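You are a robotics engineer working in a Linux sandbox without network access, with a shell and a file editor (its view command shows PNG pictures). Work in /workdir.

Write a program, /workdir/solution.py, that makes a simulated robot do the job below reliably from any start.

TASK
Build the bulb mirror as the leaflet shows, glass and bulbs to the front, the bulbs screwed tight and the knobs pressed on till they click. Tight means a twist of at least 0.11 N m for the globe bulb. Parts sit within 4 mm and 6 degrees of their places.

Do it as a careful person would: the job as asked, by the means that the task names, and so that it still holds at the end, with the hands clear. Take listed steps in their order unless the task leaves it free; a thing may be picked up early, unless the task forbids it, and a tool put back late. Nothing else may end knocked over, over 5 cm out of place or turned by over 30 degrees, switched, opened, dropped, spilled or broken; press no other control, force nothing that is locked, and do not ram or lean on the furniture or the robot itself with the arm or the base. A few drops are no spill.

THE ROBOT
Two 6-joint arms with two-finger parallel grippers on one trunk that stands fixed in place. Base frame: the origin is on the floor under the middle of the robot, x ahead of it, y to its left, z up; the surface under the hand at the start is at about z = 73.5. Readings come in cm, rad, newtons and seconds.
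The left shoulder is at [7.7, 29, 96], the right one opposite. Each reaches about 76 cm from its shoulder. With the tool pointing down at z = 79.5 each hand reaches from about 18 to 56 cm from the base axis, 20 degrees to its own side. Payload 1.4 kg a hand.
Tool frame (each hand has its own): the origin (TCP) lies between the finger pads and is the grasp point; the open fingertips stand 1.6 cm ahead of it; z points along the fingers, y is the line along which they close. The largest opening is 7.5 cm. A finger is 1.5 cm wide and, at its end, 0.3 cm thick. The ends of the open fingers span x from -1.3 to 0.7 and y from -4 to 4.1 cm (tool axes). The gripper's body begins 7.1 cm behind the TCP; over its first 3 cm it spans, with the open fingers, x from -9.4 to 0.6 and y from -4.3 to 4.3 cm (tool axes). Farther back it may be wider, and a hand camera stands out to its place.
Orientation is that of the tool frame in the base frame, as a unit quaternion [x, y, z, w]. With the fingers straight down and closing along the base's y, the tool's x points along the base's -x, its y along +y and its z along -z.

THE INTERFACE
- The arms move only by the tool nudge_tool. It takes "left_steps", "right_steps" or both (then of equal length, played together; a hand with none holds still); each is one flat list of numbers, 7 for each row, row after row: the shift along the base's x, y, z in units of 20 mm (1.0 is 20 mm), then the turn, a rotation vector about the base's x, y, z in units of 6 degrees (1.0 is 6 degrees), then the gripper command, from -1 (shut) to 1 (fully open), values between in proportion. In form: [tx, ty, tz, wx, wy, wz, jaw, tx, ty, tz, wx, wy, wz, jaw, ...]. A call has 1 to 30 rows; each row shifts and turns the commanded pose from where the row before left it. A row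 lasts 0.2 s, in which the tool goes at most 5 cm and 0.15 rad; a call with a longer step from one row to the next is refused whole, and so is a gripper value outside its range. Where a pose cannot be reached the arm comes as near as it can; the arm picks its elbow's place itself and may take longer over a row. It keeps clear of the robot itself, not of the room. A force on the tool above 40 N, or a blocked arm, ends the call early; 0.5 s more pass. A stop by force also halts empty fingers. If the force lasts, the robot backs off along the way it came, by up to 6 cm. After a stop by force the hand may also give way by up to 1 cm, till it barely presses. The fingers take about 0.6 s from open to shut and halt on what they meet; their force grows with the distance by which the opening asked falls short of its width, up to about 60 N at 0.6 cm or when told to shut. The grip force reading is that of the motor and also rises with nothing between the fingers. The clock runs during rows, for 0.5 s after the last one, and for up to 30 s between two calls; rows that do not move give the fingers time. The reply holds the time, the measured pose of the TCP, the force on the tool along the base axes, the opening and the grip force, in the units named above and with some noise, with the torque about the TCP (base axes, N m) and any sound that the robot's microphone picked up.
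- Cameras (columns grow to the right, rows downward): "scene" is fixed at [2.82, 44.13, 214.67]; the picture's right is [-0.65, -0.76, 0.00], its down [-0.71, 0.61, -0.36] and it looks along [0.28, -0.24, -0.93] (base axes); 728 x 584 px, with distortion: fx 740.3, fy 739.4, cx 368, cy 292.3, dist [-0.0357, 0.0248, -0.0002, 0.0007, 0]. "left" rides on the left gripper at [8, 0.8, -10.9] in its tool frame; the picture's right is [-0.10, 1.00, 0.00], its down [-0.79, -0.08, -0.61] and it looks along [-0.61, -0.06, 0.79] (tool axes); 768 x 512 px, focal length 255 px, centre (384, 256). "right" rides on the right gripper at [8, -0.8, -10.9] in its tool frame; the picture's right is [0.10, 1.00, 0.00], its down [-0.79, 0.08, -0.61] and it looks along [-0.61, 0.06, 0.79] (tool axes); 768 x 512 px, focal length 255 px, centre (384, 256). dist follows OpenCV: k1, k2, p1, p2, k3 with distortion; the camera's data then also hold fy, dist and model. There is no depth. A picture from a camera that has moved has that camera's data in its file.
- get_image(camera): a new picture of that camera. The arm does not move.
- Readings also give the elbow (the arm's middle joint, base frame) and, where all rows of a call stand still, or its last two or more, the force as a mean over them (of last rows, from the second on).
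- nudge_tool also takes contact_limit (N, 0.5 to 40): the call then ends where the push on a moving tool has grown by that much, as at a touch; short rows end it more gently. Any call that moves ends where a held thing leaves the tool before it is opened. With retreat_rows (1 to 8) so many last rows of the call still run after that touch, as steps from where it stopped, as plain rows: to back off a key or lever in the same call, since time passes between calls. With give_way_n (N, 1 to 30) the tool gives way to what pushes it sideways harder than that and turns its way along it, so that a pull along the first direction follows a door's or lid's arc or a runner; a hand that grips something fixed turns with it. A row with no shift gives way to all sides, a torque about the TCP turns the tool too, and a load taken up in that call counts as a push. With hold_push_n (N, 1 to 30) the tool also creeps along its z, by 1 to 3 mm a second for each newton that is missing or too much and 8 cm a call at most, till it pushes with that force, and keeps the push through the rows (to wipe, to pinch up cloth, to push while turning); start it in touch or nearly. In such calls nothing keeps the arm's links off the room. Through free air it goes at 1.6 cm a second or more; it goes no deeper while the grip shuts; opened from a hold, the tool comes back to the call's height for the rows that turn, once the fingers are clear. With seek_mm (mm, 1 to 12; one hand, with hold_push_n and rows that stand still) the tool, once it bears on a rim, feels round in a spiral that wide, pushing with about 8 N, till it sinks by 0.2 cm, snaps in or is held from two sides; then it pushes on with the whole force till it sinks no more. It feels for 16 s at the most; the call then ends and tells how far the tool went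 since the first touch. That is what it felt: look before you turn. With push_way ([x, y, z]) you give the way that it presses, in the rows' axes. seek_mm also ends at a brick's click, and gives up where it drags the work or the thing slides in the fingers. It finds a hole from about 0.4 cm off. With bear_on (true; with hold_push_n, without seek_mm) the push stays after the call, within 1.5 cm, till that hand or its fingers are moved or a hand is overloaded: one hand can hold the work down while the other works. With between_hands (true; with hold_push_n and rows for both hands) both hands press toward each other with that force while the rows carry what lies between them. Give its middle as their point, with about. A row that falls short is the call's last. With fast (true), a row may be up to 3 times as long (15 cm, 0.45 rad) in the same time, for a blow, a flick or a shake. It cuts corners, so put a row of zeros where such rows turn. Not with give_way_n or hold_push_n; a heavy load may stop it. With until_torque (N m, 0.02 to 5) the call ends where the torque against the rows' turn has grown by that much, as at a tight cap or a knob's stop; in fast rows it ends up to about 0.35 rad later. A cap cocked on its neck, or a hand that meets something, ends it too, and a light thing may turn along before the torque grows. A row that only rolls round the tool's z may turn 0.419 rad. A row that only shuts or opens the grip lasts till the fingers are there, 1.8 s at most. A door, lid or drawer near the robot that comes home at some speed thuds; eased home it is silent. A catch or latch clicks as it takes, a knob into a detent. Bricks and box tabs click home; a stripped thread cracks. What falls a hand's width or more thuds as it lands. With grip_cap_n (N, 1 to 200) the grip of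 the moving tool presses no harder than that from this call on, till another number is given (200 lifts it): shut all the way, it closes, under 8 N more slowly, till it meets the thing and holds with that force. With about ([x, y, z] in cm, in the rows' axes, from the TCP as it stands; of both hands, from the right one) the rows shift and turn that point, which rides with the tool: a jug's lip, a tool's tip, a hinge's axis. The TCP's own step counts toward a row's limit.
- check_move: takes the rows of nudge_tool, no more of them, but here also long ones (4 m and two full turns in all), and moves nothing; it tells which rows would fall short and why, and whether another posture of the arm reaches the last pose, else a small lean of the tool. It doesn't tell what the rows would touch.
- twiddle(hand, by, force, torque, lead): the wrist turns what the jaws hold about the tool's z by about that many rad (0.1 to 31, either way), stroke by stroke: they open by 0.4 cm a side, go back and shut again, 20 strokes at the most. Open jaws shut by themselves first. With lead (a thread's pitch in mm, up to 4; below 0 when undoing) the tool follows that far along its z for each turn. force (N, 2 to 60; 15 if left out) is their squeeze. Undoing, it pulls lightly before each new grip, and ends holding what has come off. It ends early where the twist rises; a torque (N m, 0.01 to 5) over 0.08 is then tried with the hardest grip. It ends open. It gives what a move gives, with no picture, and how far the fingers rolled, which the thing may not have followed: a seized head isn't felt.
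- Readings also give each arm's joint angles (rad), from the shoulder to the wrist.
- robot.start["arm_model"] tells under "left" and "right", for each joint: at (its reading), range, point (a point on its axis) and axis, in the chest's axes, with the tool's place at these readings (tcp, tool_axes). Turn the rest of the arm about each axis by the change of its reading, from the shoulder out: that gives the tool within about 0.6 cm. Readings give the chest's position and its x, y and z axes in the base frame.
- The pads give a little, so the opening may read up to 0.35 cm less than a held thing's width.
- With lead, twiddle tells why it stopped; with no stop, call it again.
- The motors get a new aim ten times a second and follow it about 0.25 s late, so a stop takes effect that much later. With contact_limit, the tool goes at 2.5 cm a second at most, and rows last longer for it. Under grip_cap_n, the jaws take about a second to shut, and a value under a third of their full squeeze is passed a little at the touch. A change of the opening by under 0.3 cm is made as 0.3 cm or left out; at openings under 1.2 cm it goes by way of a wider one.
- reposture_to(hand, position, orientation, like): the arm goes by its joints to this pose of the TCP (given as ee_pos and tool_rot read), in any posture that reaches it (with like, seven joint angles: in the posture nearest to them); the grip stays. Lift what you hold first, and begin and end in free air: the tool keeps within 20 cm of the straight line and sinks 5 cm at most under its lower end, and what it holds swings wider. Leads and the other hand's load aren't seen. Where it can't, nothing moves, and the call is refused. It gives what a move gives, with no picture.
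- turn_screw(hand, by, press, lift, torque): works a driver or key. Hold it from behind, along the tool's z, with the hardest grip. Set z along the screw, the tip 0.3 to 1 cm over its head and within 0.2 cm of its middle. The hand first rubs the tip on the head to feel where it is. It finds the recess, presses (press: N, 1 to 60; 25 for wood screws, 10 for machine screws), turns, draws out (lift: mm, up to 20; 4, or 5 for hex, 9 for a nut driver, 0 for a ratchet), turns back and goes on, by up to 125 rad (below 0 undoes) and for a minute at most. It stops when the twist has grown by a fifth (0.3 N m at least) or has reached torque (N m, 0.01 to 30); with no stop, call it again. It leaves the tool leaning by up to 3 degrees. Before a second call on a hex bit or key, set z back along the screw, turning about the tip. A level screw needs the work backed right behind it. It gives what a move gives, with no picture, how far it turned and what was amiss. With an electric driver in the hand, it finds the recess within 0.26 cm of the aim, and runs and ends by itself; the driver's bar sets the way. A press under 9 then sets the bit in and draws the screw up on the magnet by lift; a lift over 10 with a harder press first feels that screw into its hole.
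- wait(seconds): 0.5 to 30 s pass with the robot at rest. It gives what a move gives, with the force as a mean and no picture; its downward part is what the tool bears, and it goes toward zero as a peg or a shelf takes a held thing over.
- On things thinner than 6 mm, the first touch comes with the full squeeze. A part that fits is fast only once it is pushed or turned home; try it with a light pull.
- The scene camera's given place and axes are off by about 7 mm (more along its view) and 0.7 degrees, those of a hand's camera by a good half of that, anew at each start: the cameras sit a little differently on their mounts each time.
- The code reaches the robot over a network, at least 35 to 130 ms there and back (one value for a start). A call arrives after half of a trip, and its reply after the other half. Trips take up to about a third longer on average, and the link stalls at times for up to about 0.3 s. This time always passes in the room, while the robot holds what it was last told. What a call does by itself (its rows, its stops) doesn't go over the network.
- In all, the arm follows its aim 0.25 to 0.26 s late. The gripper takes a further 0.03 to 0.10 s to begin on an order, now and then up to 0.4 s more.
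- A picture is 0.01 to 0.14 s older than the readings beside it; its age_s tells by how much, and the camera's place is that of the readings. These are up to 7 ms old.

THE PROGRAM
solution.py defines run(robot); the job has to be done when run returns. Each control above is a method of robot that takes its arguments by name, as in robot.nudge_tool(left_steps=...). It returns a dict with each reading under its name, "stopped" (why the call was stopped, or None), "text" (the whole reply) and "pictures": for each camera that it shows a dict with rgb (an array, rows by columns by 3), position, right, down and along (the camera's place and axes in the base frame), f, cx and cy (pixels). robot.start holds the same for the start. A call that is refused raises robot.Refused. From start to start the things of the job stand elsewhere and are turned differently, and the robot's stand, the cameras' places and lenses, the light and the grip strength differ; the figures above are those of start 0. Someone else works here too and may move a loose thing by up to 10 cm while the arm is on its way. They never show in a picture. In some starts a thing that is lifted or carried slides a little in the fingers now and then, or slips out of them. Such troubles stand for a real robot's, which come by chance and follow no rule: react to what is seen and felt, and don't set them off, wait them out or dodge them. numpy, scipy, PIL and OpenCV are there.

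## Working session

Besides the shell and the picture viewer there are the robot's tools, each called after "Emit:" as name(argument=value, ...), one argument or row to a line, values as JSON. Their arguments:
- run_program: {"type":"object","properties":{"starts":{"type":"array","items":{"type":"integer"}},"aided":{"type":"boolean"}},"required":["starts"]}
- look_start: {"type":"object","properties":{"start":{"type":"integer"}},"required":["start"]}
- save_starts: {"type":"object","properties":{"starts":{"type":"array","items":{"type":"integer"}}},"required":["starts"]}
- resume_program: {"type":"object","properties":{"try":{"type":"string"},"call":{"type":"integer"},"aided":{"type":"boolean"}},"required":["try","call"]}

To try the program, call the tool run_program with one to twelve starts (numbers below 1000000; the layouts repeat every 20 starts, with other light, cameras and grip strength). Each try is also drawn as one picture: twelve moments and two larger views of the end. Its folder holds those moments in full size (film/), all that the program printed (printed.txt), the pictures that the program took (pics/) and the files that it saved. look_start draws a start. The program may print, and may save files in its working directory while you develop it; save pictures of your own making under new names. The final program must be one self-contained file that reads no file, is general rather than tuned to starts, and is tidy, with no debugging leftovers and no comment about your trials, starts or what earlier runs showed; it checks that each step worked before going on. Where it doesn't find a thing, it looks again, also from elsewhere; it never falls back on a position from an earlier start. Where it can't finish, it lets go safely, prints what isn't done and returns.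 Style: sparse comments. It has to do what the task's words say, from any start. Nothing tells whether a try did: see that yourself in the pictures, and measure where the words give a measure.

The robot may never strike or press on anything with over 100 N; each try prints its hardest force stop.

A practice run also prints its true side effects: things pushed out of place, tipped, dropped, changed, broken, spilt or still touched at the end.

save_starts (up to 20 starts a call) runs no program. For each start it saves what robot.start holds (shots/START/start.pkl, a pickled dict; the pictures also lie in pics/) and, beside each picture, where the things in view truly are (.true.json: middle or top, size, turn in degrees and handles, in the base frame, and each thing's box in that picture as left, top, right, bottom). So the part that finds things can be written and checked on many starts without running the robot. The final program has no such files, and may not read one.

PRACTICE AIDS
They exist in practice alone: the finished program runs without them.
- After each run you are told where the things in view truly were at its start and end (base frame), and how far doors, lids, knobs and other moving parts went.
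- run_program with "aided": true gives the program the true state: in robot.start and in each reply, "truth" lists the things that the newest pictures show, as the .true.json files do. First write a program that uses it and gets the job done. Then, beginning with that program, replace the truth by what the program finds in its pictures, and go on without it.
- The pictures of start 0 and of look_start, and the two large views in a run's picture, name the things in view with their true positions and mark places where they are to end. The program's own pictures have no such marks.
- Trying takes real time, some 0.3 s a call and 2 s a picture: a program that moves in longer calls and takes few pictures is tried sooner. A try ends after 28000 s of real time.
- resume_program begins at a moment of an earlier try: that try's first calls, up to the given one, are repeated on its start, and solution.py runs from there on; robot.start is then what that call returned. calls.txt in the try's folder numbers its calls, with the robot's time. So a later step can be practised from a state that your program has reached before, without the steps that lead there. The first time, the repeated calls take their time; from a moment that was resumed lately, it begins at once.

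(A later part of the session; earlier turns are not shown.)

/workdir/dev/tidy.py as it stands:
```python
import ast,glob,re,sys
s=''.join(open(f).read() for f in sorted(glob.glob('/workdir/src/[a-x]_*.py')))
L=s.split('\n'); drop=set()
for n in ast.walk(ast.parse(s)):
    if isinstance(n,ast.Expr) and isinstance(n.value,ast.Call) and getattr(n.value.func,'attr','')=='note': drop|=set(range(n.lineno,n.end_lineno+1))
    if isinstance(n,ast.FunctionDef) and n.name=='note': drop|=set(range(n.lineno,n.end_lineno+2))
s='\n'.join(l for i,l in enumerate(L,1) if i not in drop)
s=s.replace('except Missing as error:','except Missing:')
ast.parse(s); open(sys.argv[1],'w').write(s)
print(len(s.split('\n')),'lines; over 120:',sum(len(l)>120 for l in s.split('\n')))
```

```bash
cd /workdir && python dev/tidy.py /tmp/final.py && cat src/a_geom.py src/b_shape.py
```

```text
3025 lines; over 120: 23
"""Builds the bulb mirror with two arms, guided by the hand cameras. Lengths are in cm."""
import itertools
from contextlib import suppress

import cv2
import numpy as np
from scipy.spatial.distance import cdist
from scipy.spatial.transform import Rotation

DEG = np.pi / 180
X, Y, Z = np.eye(3)
EYE = np.eye(4)
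TABLE = 73.5


class Failed(Exception):
    """A step could not be done."""


class Blocked(Failed):
    """An arm cannot get somewhere."""


class NoPlan(Failed):
    """No grasp or place serves."""


class Bumped(Failed):
    """An arm has met something unforeseen."""


class Missing(Failed):
    """A part cannot be found anywhere."""


class Hopeless(Exception):
    """It isn't safe or possible to go on."""


# ---------------------------------------------------------------- poses

def norm(v):
    return np.linalg.norm(v, axis=-1)


def unit(v):
    v = np.asarray(v, float)
    return v / np.maximum(norm(v), 1e-12)[..., None]


def move(x, y=None, z=None):
    p = np.asarray(x, float) if y is None else np.stack(np.broadcast_arrays(x, y, z), -1)
    T = np.broadcast_to(EYE, p.shape[:-1] + (4, 4)).copy()
    T[..., :3, 3] = p
    return T


def turn(axis, angle):
    c, s = np.cos(angle), np.sin(angle)
    i, j = (axis + 1) % 3, (axis + 2) % 3
    T = np.broadcast_to(EYE, np.shape(c) + (4, 4)).copy()
    T[..., i, i], T[..., i, j], T[..., j, i], T[..., j, j] = c, -s, s, c
    return T


def rx(degrees):
    return turn(0, np.multiply(degrees, DEG))


def ry(degrees):
    return turn(1, np.multiply(degrees, DEG))


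def rz(degrees):
    return turn(2, np.multiply(degrees, DEG))


def frame(R, p):
    T = move(p)
    T[..., :3, :3] = R
    return T


def inv(T):
    R = np.swapaxes(T[..., :3, :3], -1, -2)
    return frame(R, -(R @ T[..., :3, 3:])[..., 0])


def apply(T, points):
    return np.asarray(points, float) @ np.swapaxes(T[..., :3, :3], -1, -2) + T[..., :3, 3]


def exp6(d):
    half = cv2.Rodrigues(np.array(d[3:], float) / 2)[0]
    return frame(half @ half, half @ d[:3])


def log6(T):
    return np.r_[T[:3, 3], Rotation.from_matrix(T[:3, :3]).as_rotvec()]


def difference(T, T0):
    """Shift and turn, in the base's axes, that take T0 to T."""
    return np.r_[T[:3, 3] - T0[:3, 3], Rotation.from_matrix(T[:3, :3] @ T0[:3, :3].T).as_rotvec()]


def adjoint(T):
    R = T[:3, :3]
    return np.block([[R, np.cross(T[:3, 3], R.T).T], [np.zeros((3, 3)), R]])


def spread(shift, degrees):
    return np.r_[np.broadcast_to(shift, 3), np.broadcast_to(degrees, 3) * DEG]


def heading(v):
    return np.arctan2(v[..., 1], v[..., 0]) / DEG


def level(T):
    return move(*T[:2, 3], TABLE) @ rz(heading(T[:3, 0]))


def planar(T):
    """Place and heading on the table, scaled so that equal errors matter about equally."""
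    return np.stack([T[..., 0, 3], T[..., 1, 3], heading(T[..., :3, 0]) / 3.5], -1)


def wrap(degrees, period=360):
    return (degrees + period / 2) % period - period / 2


def grid(*axes):
    return [a.ravel() for a in np.meshgrid(*[np.asarray(a, float) for a in axes], indexing='ij')]


def tool(p, yaw=0, pitch=0, roll=0):
    """Tool pose at p: pitch 0 points down, 90 along the yaw with the camera underneath."""
    return move(p) @ rz(yaw) @ ry(180 - np.asarray(pitch)) @ rz(roll)


# ---------------------------------------------------------------- arm kinematics

LOW = np.array([-2.583, -1.536, 0.035, -1.536, 0.035, -2.059])
HIGH = np.array([3.019, 2.059, 3.054, 1.536, 3.107, 2.059])
UPPER, FORE, FORE_BEND = 26.4, np.hypot(24.5, 6), np.arctan2(6, 24.5)
FLANGE = move(16.63, 0, -4.4) @ ry(90)
LINKS = [move(2, 0, 0), move(0, 0, UPPER), move(24.5, 0, 6), move(7.4, 0, 0)]


def chain(side, q):
    """Frames of the six joints and of the tool."""
    C = [move(6, 30 * side, 96) @ turn(2, -side * q[..., 0])]
    C.append(C[-1] @ LINKS[0] @ turn(1, q[..., 1]))
    C.append(C[-1] @ LINKS[1] @ turn(1, q[..., 2] - np.pi / 2))
    C.append(C[-1] @ LINKS[2] @ turn(1, q[..., 3]))
    C.append(C[-1] @ LINKS[3] @ turn(2, side * (q[..., 4] - np.pi / 2)))
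    C.append(C[-1] @ turn(0, -side * q[..., 5]))
    return np.stack(C + [C[-1] @ FLANGE], -3)


def forward(side, q):
    return chain(side, q)[..., 6, :, :]


def inverse(side, T):
    """Joint angles for tool poses; NaN where the arm is too short."""
    W = T @ inv(FLANGE)
    w = W[..., :3, 3] - (6, 30 * side, 96)
    azimuth = np.arctan2(w[..., 1], w[..., 0])
    M = turn(2, -azimuth) @ W
    dip = np.arctan2(-M[..., 2, 0], M[..., 0, 0])
    x = np.hypot(w[..., 0], w[..., 1]) - 2 - 7.4 * np.cos(dip)
    z = w[..., 2] + 7.4 * np.sin(dip)
    d = np.hypot(x, z)
    with np.errstate(invalid='ignore', divide='ignore'):
        q2 = np.pi / 2 - np.arctan2(z, x) - np.arccos((UPPER ** 2 + d * d - FORE ** 2) / (2 * UPPER * d))
        q3 = np.pi - np.arccos((UPPER ** 2 + FORE ** 2 - d * d) / (2 * UPPER * FORE)) + FORE_BEND
        q4 = wrap(dip - q2 - q3 + np.pi / 2, 2 * np.pi)
    q5 = side * np.arcsin(np.clip(M[..., 1, 0], -1, 1)) + np.pi / 2
    return np.stack([-side * azimuth, q2, q3, q4, q5, -side * np.arctan2(-M[..., 1, 2], M[..., 1, 1])], -1)


def joint_room(q):
    """Degrees to the nearest joint limit; a nearly straight elbow or a wrist folded flat count as nearer."""
    rooms = np.minimum(q - LOW, HIGH - q)
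    room = np.min([rooms.min(-1), (q[..., 2] - 0.55) / 2, (rooms[..., 4] + 3 * DEG) / 2], 0)
    return np.nan_to_num(room, nan=-9) / DEG


def within_limits(q, degrees):
    return np.clip(q, np.maximum(LOW, (-9, -9, 0.55 + degrees * DEG, -9, -9, -9)) + degrees * DEG, HIGH - degrees * DEG)


def leading(ok):
    """How many of the first entries are true."""
    return np.argmin(np.r_[ok, False])


def joint_twists(side, C):
    """Motion about the origin that each joint causes, as a 6 x 6 matrix."""
    axes = np.array([-side * C[0, :3, 2], C[1, :3, 1], C[2, :3, 1], C[3, :3, 1],
                     side * C[4, :3, 2], -side * C[5, :3, 0]])
    return np.vstack([np.cross(C[:6, :3, 3], axes).T, axes.T])


def levers(C):
    """Level distances from the shoulder, elbow and wrist to the hand, on which gravity pulls."""
    hand = C[..., 5, :3, 3] + 5 * C[..., 5, :3, 0]
    reach = ((hand[..., None, :] - C[..., :6, :3, 3]) * C[..., :1, :3, 0]).sum(-1)
    return (reach - (0, 30, 25, 7, 0, 0)) * (0, 1, 1, 1, 0, 0)


# ---------------------------------------------------------------- shapes of the things

class Shape:
    """Edges that a camera can match, and rounded boxes that hide or obstruct."""

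    def __init__(self):
        self.creases, self.flanks, self.balls, self.solids, self.groups = [], [], [], [], 0

    def line(self, a, b, n1, n2=None, weight=1.0, trim=0.15):
        a, b = np.array(a, float), np.array(b, float)
        length, along = norm(b - a), unit(b - a)
        count = int(min(4 + length * 1.2, length * 4 + 1))
        self.groups += 1
        for u in trim + (length - 2 * trim) * (np.arange(count) + 0.5) / count:
            self.creases.append(np.r_[a + along * u, along, n1, n1 if n2 is None else n2,
                                      weight, length / count, self.groups])

    def ring(self, T, radius, n1=(0, 1), n2=None, weight=1.0, count=18):
        """A circle about the z of T between two faces, whose normals are (radial, axial)."""
        n2 = n2 or n1
        for k in range(count):
            out, along, up, centre = (T @ rz(360 * k / count))[:3].T
            self.groups += k % (count // 2) == 0
            self.creases.append(np.r_[centre + out * radius, along, out * n1[0] + up * n1[1],
                                      out * n2[0] + up * n2[1], weight, 6.28 * radius / count, self.groups])

    def cone(self, T, r0, h0, r1, h1, weight=1.0):
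        length = np.hypot(h1 - h0, r1 - r0)
        count = int(length / 0.3 + 1.5)
        self.groups += 2
        for u in 0.1 + 0.8 * (np.arange(count) + 0.5) / count:
            self.flanks.append(np.r_[apply(T, Z * (h0 + (h1 - h0) * u)), T[:3, 2], r0 + (r1 - r0) * u,
                                     (r0 - r1) / (h1 - h0), weight, length / count, self.groups])

    def solid(self, low, high, rounding=0.0):
        low, high = np.array(low, float), np.array(high, float)
        self.solids.append(np.r_[(low + high) / 2, np.maximum((high - low) / 2 - rounding, 0), rounding])

    def box(self, low, high, weight=1.0):
        self.solid(low, high)
        axes = np.eye(3)
        for k, si, sj in itertools.product(range(3), (-1, 1), (-1, 1)):
            i, j = (k + 1) % 3, (k + 2) % 3
            a = np.array(low, float)
            a[i], a[j] = (low, high)[si > 0][i], (low, high)[sj > 0][j]
            self.line(a, a + axes[k] * (high[k] - low[k]), axes[i] * si, axes[j] * sj, weight)

    def outline(self, T, half_x, half_y, weight=1.0, trim=0.3):
        corners = apply(T, np.array([(-1, -1, 0), (1, -1, 0), (1, 1, 0), (-1, 1, 0)]) * (half_x, half_y, 0))
        for k in range(4):
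            self.line(corners[k - 1], corners[k], T[:3, 2], None, weight, trim)

    def finish(self):
        self.creases = np.reshape(self.creases, (-1, 15))
        self.flanks = np.reshape(self.flanks, (-1, 11))
        self.solids = np.reshape(self.solids, (-1, 7))
        probes = []
        for s in self.solids:
            steps = [np.linspace(-h, h, int(h / 1.3 + 2) if h > 0.25 else 1) for h in s[3:6]]
            points = np.stack(grid(*steps), 1)
            points = points[(abs(abs(points) - s[3:6]) < 0.26).sum(1) >= 2]
            probes += [np.r_[s[:3] + p, s[6]] for p in points]
        self.probes = np.reshape(probes, (-1, 4))
        return self

    def edges(self, eye):
        """Rows of point, tangent, weight, spacing and group of the edges that face the eye."""
        E = self.creases
        sight = unit(eye - E[:, :3])
        facing = np.maximum((sight * E[:, 6:9]).sum(1), (sight * E[:, 9:12]).sum(1))
        rows = [np.c_[E[:, :6], E[:, 12:]][facing > 0.1]]
        F = self.flanks
        axis = F[:, 3:6]
        height = ((eye - F[:, :3]) * axis).sum(1)
        radial = eye - F[:, :3] - height[:, None] * axis
        cos = ((F[:, 6] - F[:, 7] * height) / (norm(radial) + 1e-9))[:, None]
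        for sign in (0, 1):
            sin = (2 * sign - 1) * np.sqrt(np.maximum(1 - cos ** 2, 0))
            out = unit(radial) * cos + np.cross(axis, unit(radial)) * sin
            rows.append(np.c_[F[:, :3] + out * F[:, 6:7], unit(axis - out * F[:, 7:8]), F[:, 8:10],
                              F[:, 10] - sign][abs(cos[:, 0]) < 0.9])
        for radius in self.balls:
            a, k = unit(eye), np.arange(36)
            u = unit(np.cross(a, (0.3, 0.5, 0.81)))
            out = u * np.cos(k * np.pi / 18)[:, None] + np.cross(a, u) * np.sin(k * np.pi / 18)[:, None]
            sin = min(radius / norm(eye), 0.99)
            points = radius * (a * sin + out * np.sqrt(1 - sin ** 2))
            rows.append(np.c_[points, np.cross(a, out), np.tile((1, radius * 0.17), (36, 1)),
                              self.groups + 1 + k // 12][points[:, 2] > -0.85 * radius])
        return np.vstack(rows)


BASE_TOP, POCKET_X, POCKET_Y, POCKET_DEPTH = 2.97, 10.5, 2.2, 2.2
SHAFT_X, SHAFT_Y, SHAFT_TOP = 3.95, -3.0, 4.1
POST_TOP, STUD_TOP, GROOVE_Y = 18.2, 23.1, 0.4
PANE_WIDTH, PANE_HEIGHT = 18.4, 15.9
MOUTH, BULB_TIP, BULB_RADIUS = -2.8, 4.4, 2.0
SOCKETS = {'post': [move(0, MOUTH, z) @ rx(90) for z in (6.8, 14.4)],
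           'rail': [move(x, MOUTH, 0) @ rx(90) for x in (-4, 4)]}
TRAY_FLOOR, RIM_TOP = 0.4, 1.6
NESTS = [move(x, y, 4.98) for y in (-5.5, 2.0) for x in (7.4, 0, -7.4)]
PIVOT = move(0, 0, -3.8)
PANE_SLOT = move(0, 11.5, 0.7)


def add_sockets(s, kind):
    for T in SOCKETS[kind]:
        s.ring(T, 1.13, (0, 1), (1, 0), 0.7)
        s.ring(T @ move(0, 0, -0.2), 0.68, weight=0.5, count=14)
        s.solid(T[:3, 3] - (1.1, 0, 1.1), T[:3, 3] + (1.1, 1.5, 1.1), 0.6)


def base_shape():
    s = Shape()
    s.box((-14.5, -6, 0), (14.5, 6, BASE_TOP))
    for sign in (-1, 1):
        s.outline(move(sign * POCKET_X, POCKET_Y, BASE_TOP - 0.14), 1.82, 1.52)
        s.cone(move(sign * SHAFT_X, SHAFT_Y, 0), 0.3, BASE_TOP, 0.3, SHAFT_TOP - 0.15, 0.3)
    return s.finish()


def post_shape():
    s = Shape()
    s.box((-1.8, -1.5, 0), (1.8, 1.5, POST_TOP))
    s.cone(EYE, 0.46, POST_TOP, 0.46, STUD_TOP - 0.3)
    s.solid((-0.45, -0.45, POST_TOP), (0.45, 0.45, STUD_TOP), 0.3)
    add_sockets(s, 'post')
    return s.finish()


def rail_shape():
    s = Shape()
    s.box((-12.3, -1.5, -1.8), (12.3, 1.5, 1.8))
    add_sockets(s, 'rail')
    for x, flip in itertools.product((-POCKET_X, POCKET_X), (0, 180)):
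        s.ring(move(x, 0, 0) @ rx(flip) @ move(0, 0, 1.65), 0.5, weight=0.5, count=12)
    return s.finish()


def pane_shape():
    s = Shape()
    s.box((-PANE_WIDTH / 2, -0.2, 0), (PANE_WIDTH / 2, 0.2, PANE_HEIGHT), 0.7)
    return s.finish()


def bulb_shape():
    s = Shape()
    s.balls.append(BULB_RADIUS)
    s.cone(EYE, 0.65, 0.3 - BULB_TIP, 0.65, -2.7, 1.5)
    s.cone(EYE, 0.68, -2.65, 1.0, -1.8)
    s.solid(-np.full(3, BULB_RADIUS), np.full(3, BULB_RADIUS), BULB_RADIUS)
    s.solid((-0.65, -0.65, -BULB_TIP), (0.65, 0.65, -1), 0.5)
    return s.finish()


def knob_shape():
    s = Shape()
    s.ring(move(0, 0, 1.82), 0.96)
    s.ring(EYE, 1.2, (1, 0), weight=0.5)
    s.cone(EYE, 1.2, 0, 1.2, 1.6)
    s.solid((-1.15, -1.15, 0), (1.15, 1.15, 1.8), 0.6)
    return s.finish()


def finial_shape():
    s = Shape()
    s.ring(EYE, 0.92, (1, 0), weight=0.5)
    s.cone(EYE, 0.92, 0, 0.92, 1.4)
    s.ring(move(0, 0, 2.5), 1.05, (1, 0.2), weight=0.7)
    s.ring(move(0, 0, 3.25), 0.58, weight=0.5, count=12)
    s.solid((-1, -1, 0), (1, 1, 3.3), 0.7)
    return s.finish()


def tray_shape(with_bulbs):
    s = Shape()
    s.outline(move(0, 0, 1.55), 12.95, 15.95, 0.4, 2.5)
    s.solid((-13, -16, -1), (13, 16, TRAY_FLOOR))
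    for sign in (-1, 1):
        s.solid((sign * 12.7 - 0.3, -16, 0), (sign * 12.7 + 0.3, 16, RIM_TOP))
        s.solid((-13, sign * 15.7 - 0.3, 0), (13, sign * 15.7 + 0.3, RIM_TOP))
    if with_bulbs:
        s.box((-9.9, -8.0, 0), (9.9, 4.5, 1.85), 0.5)
        s.box((-11.2, 9.8, 0), (11.2, 13.2, 2.6), 0.5)
    return s.finish()


def finger_shape(side, gap):
    """Outline of a hand's own fingers as its camera sees them."""
    s = Shape()
    strokes = [(-1, [(0.71, -0.2, 0.91), (0.67, -0.63, -1.35), (0.71, -2.34, -5.49)]),
               (1, [(0.66, 0.25, 1.03), (0.7, 0.67, -1.42), (0.62, 2.28, -5.05), (0.51, 2.37, -7.25)])]
    if gap > 7:
        strokes += [(-1, [(-0.62, 0.23, 0.59), (-5.85, -0.23, -4.69)]),
                    (1, [(-0.85, -0.06, 1.07), (-4.9, 0.22, -3.23)]),
                    (1, [(1.01, -1.44, -6.65), (0.99, -3.37, -6.64)]),
                    (0, [(0.27, -1.87, -7.25), (0.26, 0.2, -7.25)])]
    for finger, points in strokes:
        points = (np.array(points) + Y * finger * gap / 2) * (1, side, 1)
            s.line(a, b, X - Z)
    return s.finish()


SHAPES = {'base': base_shape(), 'post': post_shape(), 'rail': rail_shape(), 'pane': pane_shape(),
          'bulb': bulb_shape(), 'knob': knob_shape(), 'finial': finial_shape(),
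          'frame tray': tray_shape(False), 'bulb tray': tray_shape(True)}
SMALL = ('finial', 'knob', 'bulb')


def arm_spheres(gap):
    """Link, centre, radius and extra berth of spheres that cover an arm."""
    rows = [(1, 0, 0, z, 4.3, 1.2) for z in (0, 7, 14, 20, 26.4)]
    rows += [(2, x, 0, 6, 3.5, 1.2) for x in (2, 8, 14, 19)] + [(2, 24.5, 0, 5, 3.6, 1.2)]
    rows += [(3, 3, 0, 2, 3.6, 1), (3, 7.4, 0, 5.5, 3.9, 1), (4, 0, 0, 0, 3.6, 1), (4, 3.5, 0, 0, 3.2, 1)]
    rows += [(6, -4.4, 0, -11, 3.3, 0.6), (6, 8.9, 0, -12.4, 2.3, 0.6)]
    rows += [(6, x, 0, -13, 1.2, 0.6) for x in (0.5, 3, 5.5)]
    rows += [(6, x, y, -8.4, 1.8, 0.5) for x in (-0.9, -4.4, -7.8) for y in (-2.8, 0, 2.8)]
    fingers = [(1.4, 0.2, (-1.1, -0.3, 0.5)), (0.5, 0.24, (-1.8, -0.7, 0.45)), (-0.5, 0.3, (-2.6, -1.1, 0.4)),
               (-1.6, 0.4, (-3.3, -1.5, 0.3)), (-3, 0.7, (-3.9, 0)), (-4.6, 1.05, (-6, -3.2, -0.3)),
               (-6.2, 1.2, (-8.4, -4.4, -0.5))]
    rows += [(6, x, sign * (gap / 2 + r), z, r, 0) for z, r, xs in fingers for x in xs for sign in (-1, 1)]
    return np.array(rows)
```

```bash
cd /workdir && cat src/d_arm.py src/e_rig.py
```

```text
# ---------------------------------------------------------------- arms

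PLAY = np.array([[0.04, 0.18, 0.11, 0.6, 0.52, 0.5], [0, 0.006, 0.004, 0.02, 0, 0]]) * DEG
SLACK = np.array([0.06, 0.06, 0.08, 0.15, 0.15, 0.18]) * DEG
STIFFNESS = np.array([310, 280, 220, 16, 12, 10]) * 100
SAG = np.array([0, 0.012, 0.035, 0.02, 0, 0]) * DEG


class Arm:
    """Readings and the estimated true geometry of one arm."""

    def __init__(self, belief, name):
        self.name, self.side, self.belief = name, 1 if name == 'left' else -1, belief
        self.errors = np.array([np.zeros(6), np.zeros(6), SAG, np.zeros(6)])
        self.root, self.mount = EYE, nominal_mount(self.side)
        self.shoulder = move(6, 30 * self.side, 90)
        self.q = self.goal = self.aim = self.play = self.force = self.torque = self.cached = None
        self.way, self.lead, self.gap, self.jaw = np.zeros(6), np.zeros(6), 7.5, 1.0
        self.sigma = np.r_[np.array([1, 1.5, 2, 3, 2.2, 2.2]) * DEG, SLACK, SAG * 0.8, np.full(6, 0.08 * DEG),
                           spread((0.9, 0.6, 0.5), 0.45), spread(0.27, 0.25)]
        belief.enrol(self, self.sigma)
        belief.arms.append(self)

    def read(self, R, position):
        self.q, self.cached = inverse(self.side, frame(R, position)), None

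    def anchor(self):
        """Takes the arm to be resting where it was told to, so that the next rows cancel its lag."""
        self.play = PLAY[0] + PLAY[1] * levers(chain(self.side, self.q))
        if self.goal is not None:
            self.lead = self.lead + self.goal - self.q
        self.goal, self.aim = self.q, self.q + self.play * self.way

    def brace(self):
        """From here on, what the arm falls short by is taken to be a push on something."""
        self.anchor()
        self.lead = np.zeros(6)

    def error(self, q):
        offset, slack, sag, backlash = self.errors
        return offset + slack + sag * levers(chain(self.side, q)) + backlash * self.way

    def frames(self, q=None):
        if q is not None:
            return self.root @ chain(self.side, q + self.error(q))
        if self.cached is None:
            self.cached = self.frames(self.q)
        return self.cached

    def pose(self, q=None):
        return self.frames(q)[..., 6, :, :]

    def camera(self):
        return self.pose() @ self.mount

    def solve(self, T):
        """Readings at which the tool truly is at T."""
        true = inverse(self.side, inv(self.root) @ T)
        return true - self.error(true - self.errors[0])

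    def flex(self, force, point):
        """Joint offsets with which the soft arm exerts a force at a point of the hand."""
        J = joint_twists(self.side, self.frames())
        return force @ (J[:3] + np.cross(J[3:].T, apply(self.pose(), point)).T) / STIFFNESS

    def strain(self):
        """Joint offsets that take away the force and torque on the tool."""
        return self.flex(self.force, (0, 0, 0)) + 100 * self.torque @ joint_twists(self.side, self.frames())[3:] / STIFFNESS

    def jacobian(self, size):
        J = joint_twists(self.side, self.frames())
        H = np.zeros((6, size))
        H[:, self.slot][:, :30] = np.hstack([J, J, J * levers(chain(self.side, self.q)), J * self.way,
                                            adjoint(self.root @ self.shoulder)])
        return H

    def camera_jacobian(self, size):
        H = self.jacobian(size)
        H[:, self.slot][:, 30:] = adjoint(self.camera())
        return H

    def correct(self, d):
        self.errors = self.errors + d[:24].reshape(4, 6)
        self.root = self.root @ self.shoulder @ exp6(d[24:30]) @ inv(self.shoulder)
        self.mount, self.cached = self.mount @ exp6(d[30:]), None

    def age(self, travel):
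        """What the model doesn't explain changes as the arm travels."""
        keep, P = np.exp(-(travel + 0.3 * DEG) / (25 * DEG)), self.belief.P
        slack = slice(self.slot.start + 6, self.slot.start + 12)
        self.errors[1] *= keep
        P[slack] *= keep
        P[:, slack] *= keep
        P[slack, slack] += np.diag((1 - keep ** 2) * SLACK ** 2)
        self.cached = None

    def spheres(self, C, gap=None):
        table = arm_spheres(self.gap if gap is None else gap)
        T = C[..., table[:, 0].astype(int), :, :]
        return (T[..., :3, :3] @ table[:, 1:4, None])[..., 0] + T[..., :3, 3], table[:, 4], table[:, 5]

    def blinds(self):
        """The arm as something that hides things; each finger is a few thin plates."""
        plates = [move(-0.3, 0, -1), move(-2.15, 0, -1.5) @ ry(34), move(-2.4, 0, -4.4)]
        halves = [(1.0, 0.25, 2.6), (1.0, 0.3, 3.0), (3.1, 0.6, 2.0)]
        fingers = [fixed_box(-np.array(half), half, self.pose() @ move(0, sign * (self.gap / 2 + half[1]), 0) @ plate)
                   for plate, half in zip(plates, halves) for sign in (-1, 1)]
        return np.vstack([self.boxes(), fingers])

    def boxes(self, q=None, berth=0):
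        """The arm as an obstacle; the robot itself wants a wide berth between the arms' links."""
        centres, radii, _ = self.spheres(self.frames(q))
        radii = radii + berth * np.array([0, 3.4, 3.4, 2.2, 1.5, 0, 0.5])[arm_spheres(0)[:, 0].astype(int)] * (radii > 1.5)
        return np.c_[np.tile(np.eye(3).ravel(), (len(radii), 1)), centres, 0 * centres, radii]


# ---------------------------------------------------------------- moving

def fixed_box(low, high, T=EYE):
    low, high = np.array(low, float), np.array(high, float)
    return np.r_[T[:3, :3].ravel(), apply(T, (low + high) / 2), (high - low) / 2, 0]


TABLE_BOX = fixed_box((-20, -150, 0), (150, 150, TABLE))
TRUNK = np.array([fixed_box((-12, -44, 60), (16.3, 44, 87.6)), fixed_box((-12, -6, 60), (0, 6, 200))])


def distance_to(points, radii, boxes, cap=4.0):
    """Least gap between spheres (poses x spheres) and boxes, for each pose."""
    R, centre, half, rounding = boxes[:, :9].reshape(-1, 3, 3), boxes[:, 9:12], boxes[:, 12:15], boxes[:, 15]
    extent = (abs(R) @ half[..., None])[..., 0] + rounding[:, None] + cap
    low, high = points.min(0) - radii[:, None], points.max(0) + radii[:, None]
    s, b = np.nonzero(((low[:, None] < centre + extent) & (high[:, None] > centre - extent)).all(2))
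    outside = abs((points[:, s] - centre[b]).swapaxes(0, 1) @ R[b]) - half[b][:, None]
    gaps = norm(np.maximum(outside, 0)) + np.minimum(outside.max(2), 0) - (rounding[b] + radii[s])[:, None]
    return gaps.min(0, initial=cap)


def shifted(T, boxes):
    return np.c_[(T[:3, :3] @ boxes[:, :9].reshape(-1, 3, 3)).reshape(-1, 9), apply(T, boxes[:, 9:12]), boxes[:, 12:]]


def padded(boxes, berth):
    return boxes + np.r_[np.zeros(15), berth]


def placed(T, spheres):
    """Centres of spheres in each of the poses T."""
    return spheres[:, :3] @ T[..., :3, :3].swapaxes(-1, -2) + T[..., None, :3, 3]


def room_for(T, spheres, boxes):
    """Least gap between a rigid set of spheres and boxes, for each of the poses T."""
    flat = T.reshape(-1, 4, 4)
    parts = [distance_to(placed(flat[i:i + 100], spheres), spheres[:, 3], boxes) for i in range(0, len(flat), 100)]
    return np.concatenate([[], *parts]).reshape(T.shape[:-2])


def between(T0, T1, step=0.5):
    """Poses on the straight way from T0 to T1, without T0."""
    d = difference(T1, T0)
    count = int(max(norm(d[:3]) / step, norm(d[3:]) / (4 * step * DEG))) + 1
    u = np.arange(1, count + 1)[:, None] / count
    return frame(Rotation.from_rotvec(d[3:] * u).as_matrix() @ T0[:3, :3], T0[:3, 3] + d[:3] * u)


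def subdivide(a, b, step=2 * DEG):
    return np.linspace(a, b, int(abs(b - a).max() / step) + 2)


class Rig:
    """The robot's controls, on top of what is known of the arms and the things."""

    def __init__(self, robot):
        self.robot, self.belief, self.sounds, self.view = robot, Belief(), [], None
        self.left, self.right = Arm(self.belief, 'left'), Arm(self.belief, 'right')
        self.room, self.hazards = np.array([TABLE_BOX]), []
        self.fingers = self.belief.add('fingers', SHAPES['knob'])
        self.take(robot.start)
        for arm in self.belief.arms:
            arm.anchor()

    def other(self, arm):
        return self.left if arm is self.right else self.right

    def take(self, reply):
        self.reply = reply
        self.sounds += [line for line in reply.get('text', '').split('\n') if line.startswith('heard')]
        for arm in self.belief.arms:
            joints = np.delete(reply[arm.name + '_joint angles'], 2)
            arm.read(forward(arm.side, joints)[:3, :3], reply[arm.name + '_ee_pos'])
            arm.gap, arm.force = reply[arm.name + '_finger_gap'], np.array(reply[arm.name + '_force'])
            arm.torque = np.array(reply[arm.name + '_torque'])

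    def heard(self, *sounds):
        return any(sound in line for sound in sounds for line in self.sounds)

    def crowded(self):
        """Whether the robot has cut the last move short to keep its arms apart."""
        return 'meet the other arm' in self.reply['text']

    def picture(self, arm):
        shot = self.robot.get_image(camera=arm.name)['pictures'][arm.name]
        R = Rotation.from_matrix(np.array([shot['right'], shot['down'], shot['along']]).T).as_matrix()
        T = frame(R, shot['position']) @ inv(nominal_mount(arm.side))
        arm.read(T[:3, :3], T[:3, 3])
        return View(arm, shot['rgb'])

    def look(self, arm, things=None):
        self.view = view = self.picture(arm)
        view.matches = self.belief.observe(view, things)
        return view

    def look_at_fingers(self, view):
        """Finds how the camera sits on its hand."""
        self.fingers.shape = finger_shape(view.arm.side, view.arm.gap)
        self.belief.put(self.fingers, view.arm, EYE, np.zeros(6))
        found = self.belief.observe(view, [self.fingers]).get(self.fingers)
        self.fingers.known, self.fingers.parent = False, None
        view.mask = hand_mask(view.arm.mount, view.arm.gap)
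        return bool(found and found.good)

    def held(self, arm):
        return next((t for t in self.belief.things if t.known and t.parent is arm), None)

    def obstacles(self, arm, ignore=(), other_arm=True, sight=False):
        ignore = [*ignore, arm and self.held(arm)]
        boxes = [t.boxes() for t in self.belief.things if t.known and t not in ignore]
        if other_arm:
            boxes.append(self.other(arm).blinds() if sight else self.other(arm).boxes(berth=1))
        return np.vstack([self.room] + boxes + ([] if sight else self.hazards))

    def clearance(self, arm, q, boxes, gap=None, load=None):
        """Free space round the arm and its load (thing, pose in the hand) at joint readings q."""
        q = np.reshape(q, (-1, 6))
        free = np.full(len(q), -9.0)
        valid = np.flatnonzero(joint_room(q) > 1.5)
        for part in np.array_split(valid, len(valid) // 60 + 1) if len(valid) else []:
            C = arm.frames(q[part])
            centres, radii, berth = arm.spheres(C, gap)
            radii = radii + berth
            if load:
                probes = load[0].shape.probes
                centres = np.concatenate([centres, placed(C[:, 6] @ load[1], probes)], 1)
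                radii = np.r_[radii, probes[:, 3]]
            column = fixed_box((0, -5.5, -5), (0, 5.5, 7), arm.shoulder) + np.r_[np.zeros(12), 5.5, 0, 0, 0]
            own = norm(centres[:, 12:, None] - centres[:, None, :9]) - radii[12:, None] - radii[:9] + 3
            as_read = centres + (forward(arm.side, q[part]) - C[:, 6])[:, None, :3, 3]
            free[part] = np.min([distance_to(centres[:, 1:], radii[1:], boxes),
                                 distance_to(as_read[:, 1:], radii[1:], TRUNK),
                                 distance_to(centres[:, 10:], radii[10:], column[None]),
                                 own[:, 2:].min((1, 2))], 0)
        return free

    def route(self, arm, goal, berth=1.5):
        """Corners of a free way through joint space, or None."""
        thing, boxes, start = self.held(arm), self.obstacles(arm), within_limits(arm.q, 1.6)
        load = thing and (thing, thing.local)
        ends = self.clearance(arm, [start, goal], boxes, load=load)

        def passable(q):
            need = np.min([np.full(len(q), berth), ends[0] + 0.1 * abs(q - start).max(1) / DEG,
                           ends[1] + 0.1 * abs(q - goal).max(1) / DEG], 0)
            return self.clearance(arm, q, boxes, load=load) >= need - 0.15

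        def free(a, b):
            return passable(subdivide(a, b)).all()

        if ends[1] < -1:
            return None
        if free(start, goal):
            return [start, goal]
        way = self.detour(arm, start, goal, free) or self.search(start, goal, passable)
        if way is None:
            return None
        for _ in range(2):
            corners = np.vstack([way[:1]] + [np.linspace(a, b, 4)[1:] for a, b in zip(way, way[1:])])
            way, i = [corners[0]], 0
            while i < len(corners) - 1:
                i = next(j for j in range(len(corners) - 1, i, -1) if j == i + 1 or free(corners[i], corners[j]))
                way.append(corners[i])
            way.reverse()
        return way

    def detour(self, arm, start, goal, free):
        options = []
        for q in (start, goal):
            T = arm.pose(q)
            moved = [move(Z * up) @ T @ move(0, 0, -back) for up, back in ((5, 0), (0, 5), (10, 2), (16, 2), (4, 10))]
            options.append([q] + [v for v in arm.solve(np.array(moved)) if joint_room(v) > 2 and free(q, v)])
        for a, b in sorted(itertools.product(*options), key=lambda p: norm(p[0] - start) + norm(p[1] - goal))[1:]:
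            if free(a, b):
                return [start, a, b, goal]
        return None

    def search(self, start, goal, passable):
        """Grows two random trees until they meet."""
        trees, rng = [([start], [0]), ([goal], [0])], self.belief.rng

        def extend(tree, target):
            nodes, parents = tree
            near = int(norm((np.array(nodes) - target) * (2, 2, 2, 1, 1, 0.7)).argmin())
            steps = subdivide(nodes[near], target)
            reach = leading(passable(steps[1:]))
            for k in sorted({*range(8, reach, 8), reach} - {0}):
                nodes.append(steps[k])
                parents.append(near)
                near = len(nodes) - 1
            return near, reach == len(steps) - 1

        def branch(tree, k):
            return [tree[0][k]] + (branch(tree, tree[1][k]) if k else [])

        for attempt in range(500):
            one, two = trees[::1 - 2 * (attempt % 2)]
            middle = start + (goal - start) * rng.random()
            target = middle + rng.normal(size=6) * rng.uniform(0.1, 0.8) + rng.random() * np.r_[0, -0.5, np.zeros(4)]
            i, _ = extend(one, np.clip(target, LOW + 0.05, HIGH - 0.05))
            j, met = extend(two, one[0][i])
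            if met:
                way = branch(one, i)[::-1] + branch(two, j)[1:]
                return way[::-1] if attempt % 2 else way
        return None

    def send(self, arm, path, **options):
        """Plays one row for each joint position; gives False where the robot stopped short."""
        rows = []
        arm.age(abs(np.diff([arm.goal, *path], axis=0)).max(1).sum())
        for q in path:
            arm.way = np.clip(arm.way + (q - arm.goal) / (0.1 * DEG), -1, 1)
            aim = q + arm.play * arm.way
            step = difference(forward(arm.side, aim), forward(arm.side, arm.aim))
            parts = int(max(norm(step[:3]) / 4.9, norm(step[3:]) / 0.148)) + 1
            rows += [[*step[:3] / 2 / parts, *step[3:] / (6 * DEG) / parts, arm.jaw]] * parts
            arm.goal, arm.aim = q, aim
        for part in np.array_split(rows, (len(rows) + 29) // 30):
            self.take(self.robot.nudge_tool(**{arm.name + '_steps': part.ravel().tolist()}, **options))
            if self.reply['stopped'] or 'out of reach' in self.reply['text']:
                arm.brace()
                return False
        return True

    def follow(self, arm, way, speed=3.2, rest=1, **options):
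        """Runs along close joint positions with at most speed cm in a row, easing in and out."""
        way = np.vstack([arm.goal, way])
        T = forward(arm.side, way)
        turns = norm((T[1:, :3, :3] - T[:-1, :3, :3]).reshape(-1, 9)) / np.sqrt(2)
        cost = np.max([norm(np.diff(T[:, :3, 3], axis=0)), turns * 28, abs(np.diff(way, axis=0)).max(1) * 25], 0)
        length = np.r_[0, np.cumsum(cost + 1e-9)]
        for count in itertools.count(1):
            k = np.arange(1, count + 1)
            steps = np.minimum(1, np.minimum(k * 0.4, (count + 1 - k) * 0.3 + 0.05))
            if steps.sum() * speed >= length[-1]:
                break
        marks = np.r_[np.cumsum(steps) / steps.sum(), np.ones(rest)] * length[-1]
        return self.send(arm, np.stack([np.interp(marks, length, q) for q in way.T], 1), **options)

    def go(self, arm, goal, speed=3.2):
        """Moves through free space to joint readings or to a tool pose."""
        goal = arm.solve(goal) if goal.ndim == 2 else goal
        for berth in (1.5, 1.5, 0.8, 0.4):
            arm.anchor()
            way = self.route(arm, goal, berth)
            if way is None:
                continue
            path = np.vstack([subdivide(a, b)[1:] for a, b in zip(way, way[1:])])
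            if self.follow(arm, path, speed):
                return
            if self.reply['stopped']:
                self.follow(arm, path[norm(path - arm.q).argmin()::-1][:5], 1.0)
                raise Bumped(f'the {arm.name} arm has met something')
            if self.crowded():
                break
        raise Blocked(f'the {arm.name} arm found no way')

    def trace(self, arm, poses, speed=1.0, flex=0.0, **options):
        """Moves the tool on through close poses, as far as its joints allow; tells whether it got to the end."""
        way = arm.solve(poses)
        count = leading(joint_room(way) > min(0.3, joint_room(arm.goal) - 0.2))
        return count > 0 and self.follow(arm, (way + flex)[:count], speed, **options) and count == len(way)

    def line(self, arm, T, speed=1.0, **options):
        return self.trace(arm, between(arm.pose(arm.goal), T), speed, **options)

    def step(self, arm, T, point=(0, 0, 0), slack=0.5, speed=0.7):
        """A short, exact move of a point of the hand; the sticky wrist isn't reversed for less than slack degrees."""
        arm.anchor()
        goal, aim = arm.solve(T), apply(T, point)
        if joint_room(goal) < -3:
            return False
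        lazy = (abs(goal - arm.q) < slack * DEG) & ((goal - arm.q) * arm.way < 0) & (np.arange(6) > 2)
        goal = within_limits(np.where(lazy, arm.q, goal), 0.3)
        J = joint_twists(arm.side, arm.frames())[:, :3]
        goal[:3] += np.linalg.solve(J[:3] + np.cross(J[3:].T, aim).T, aim - apply(arm.pose(goal), point))
        return self.follow(arm, subdivide(arm.q, goal)[1:], speed)

    def relax(self, arm):
        """Takes back the push that has built up since the arm was braced."""
        arm.anchor()
        self.follow(arm, subdivide(arm.goal, arm.goal - 0.85 * arm.lead)[1:], 1.0)
        arm.brace()

    def grip(self, arm, gap, **options):
        arm.jaw = float(np.clip(gap / 3.75 - 1, -1, 1))
        self.send(arm, [arm.goal], **options)
        return arm.gap
```

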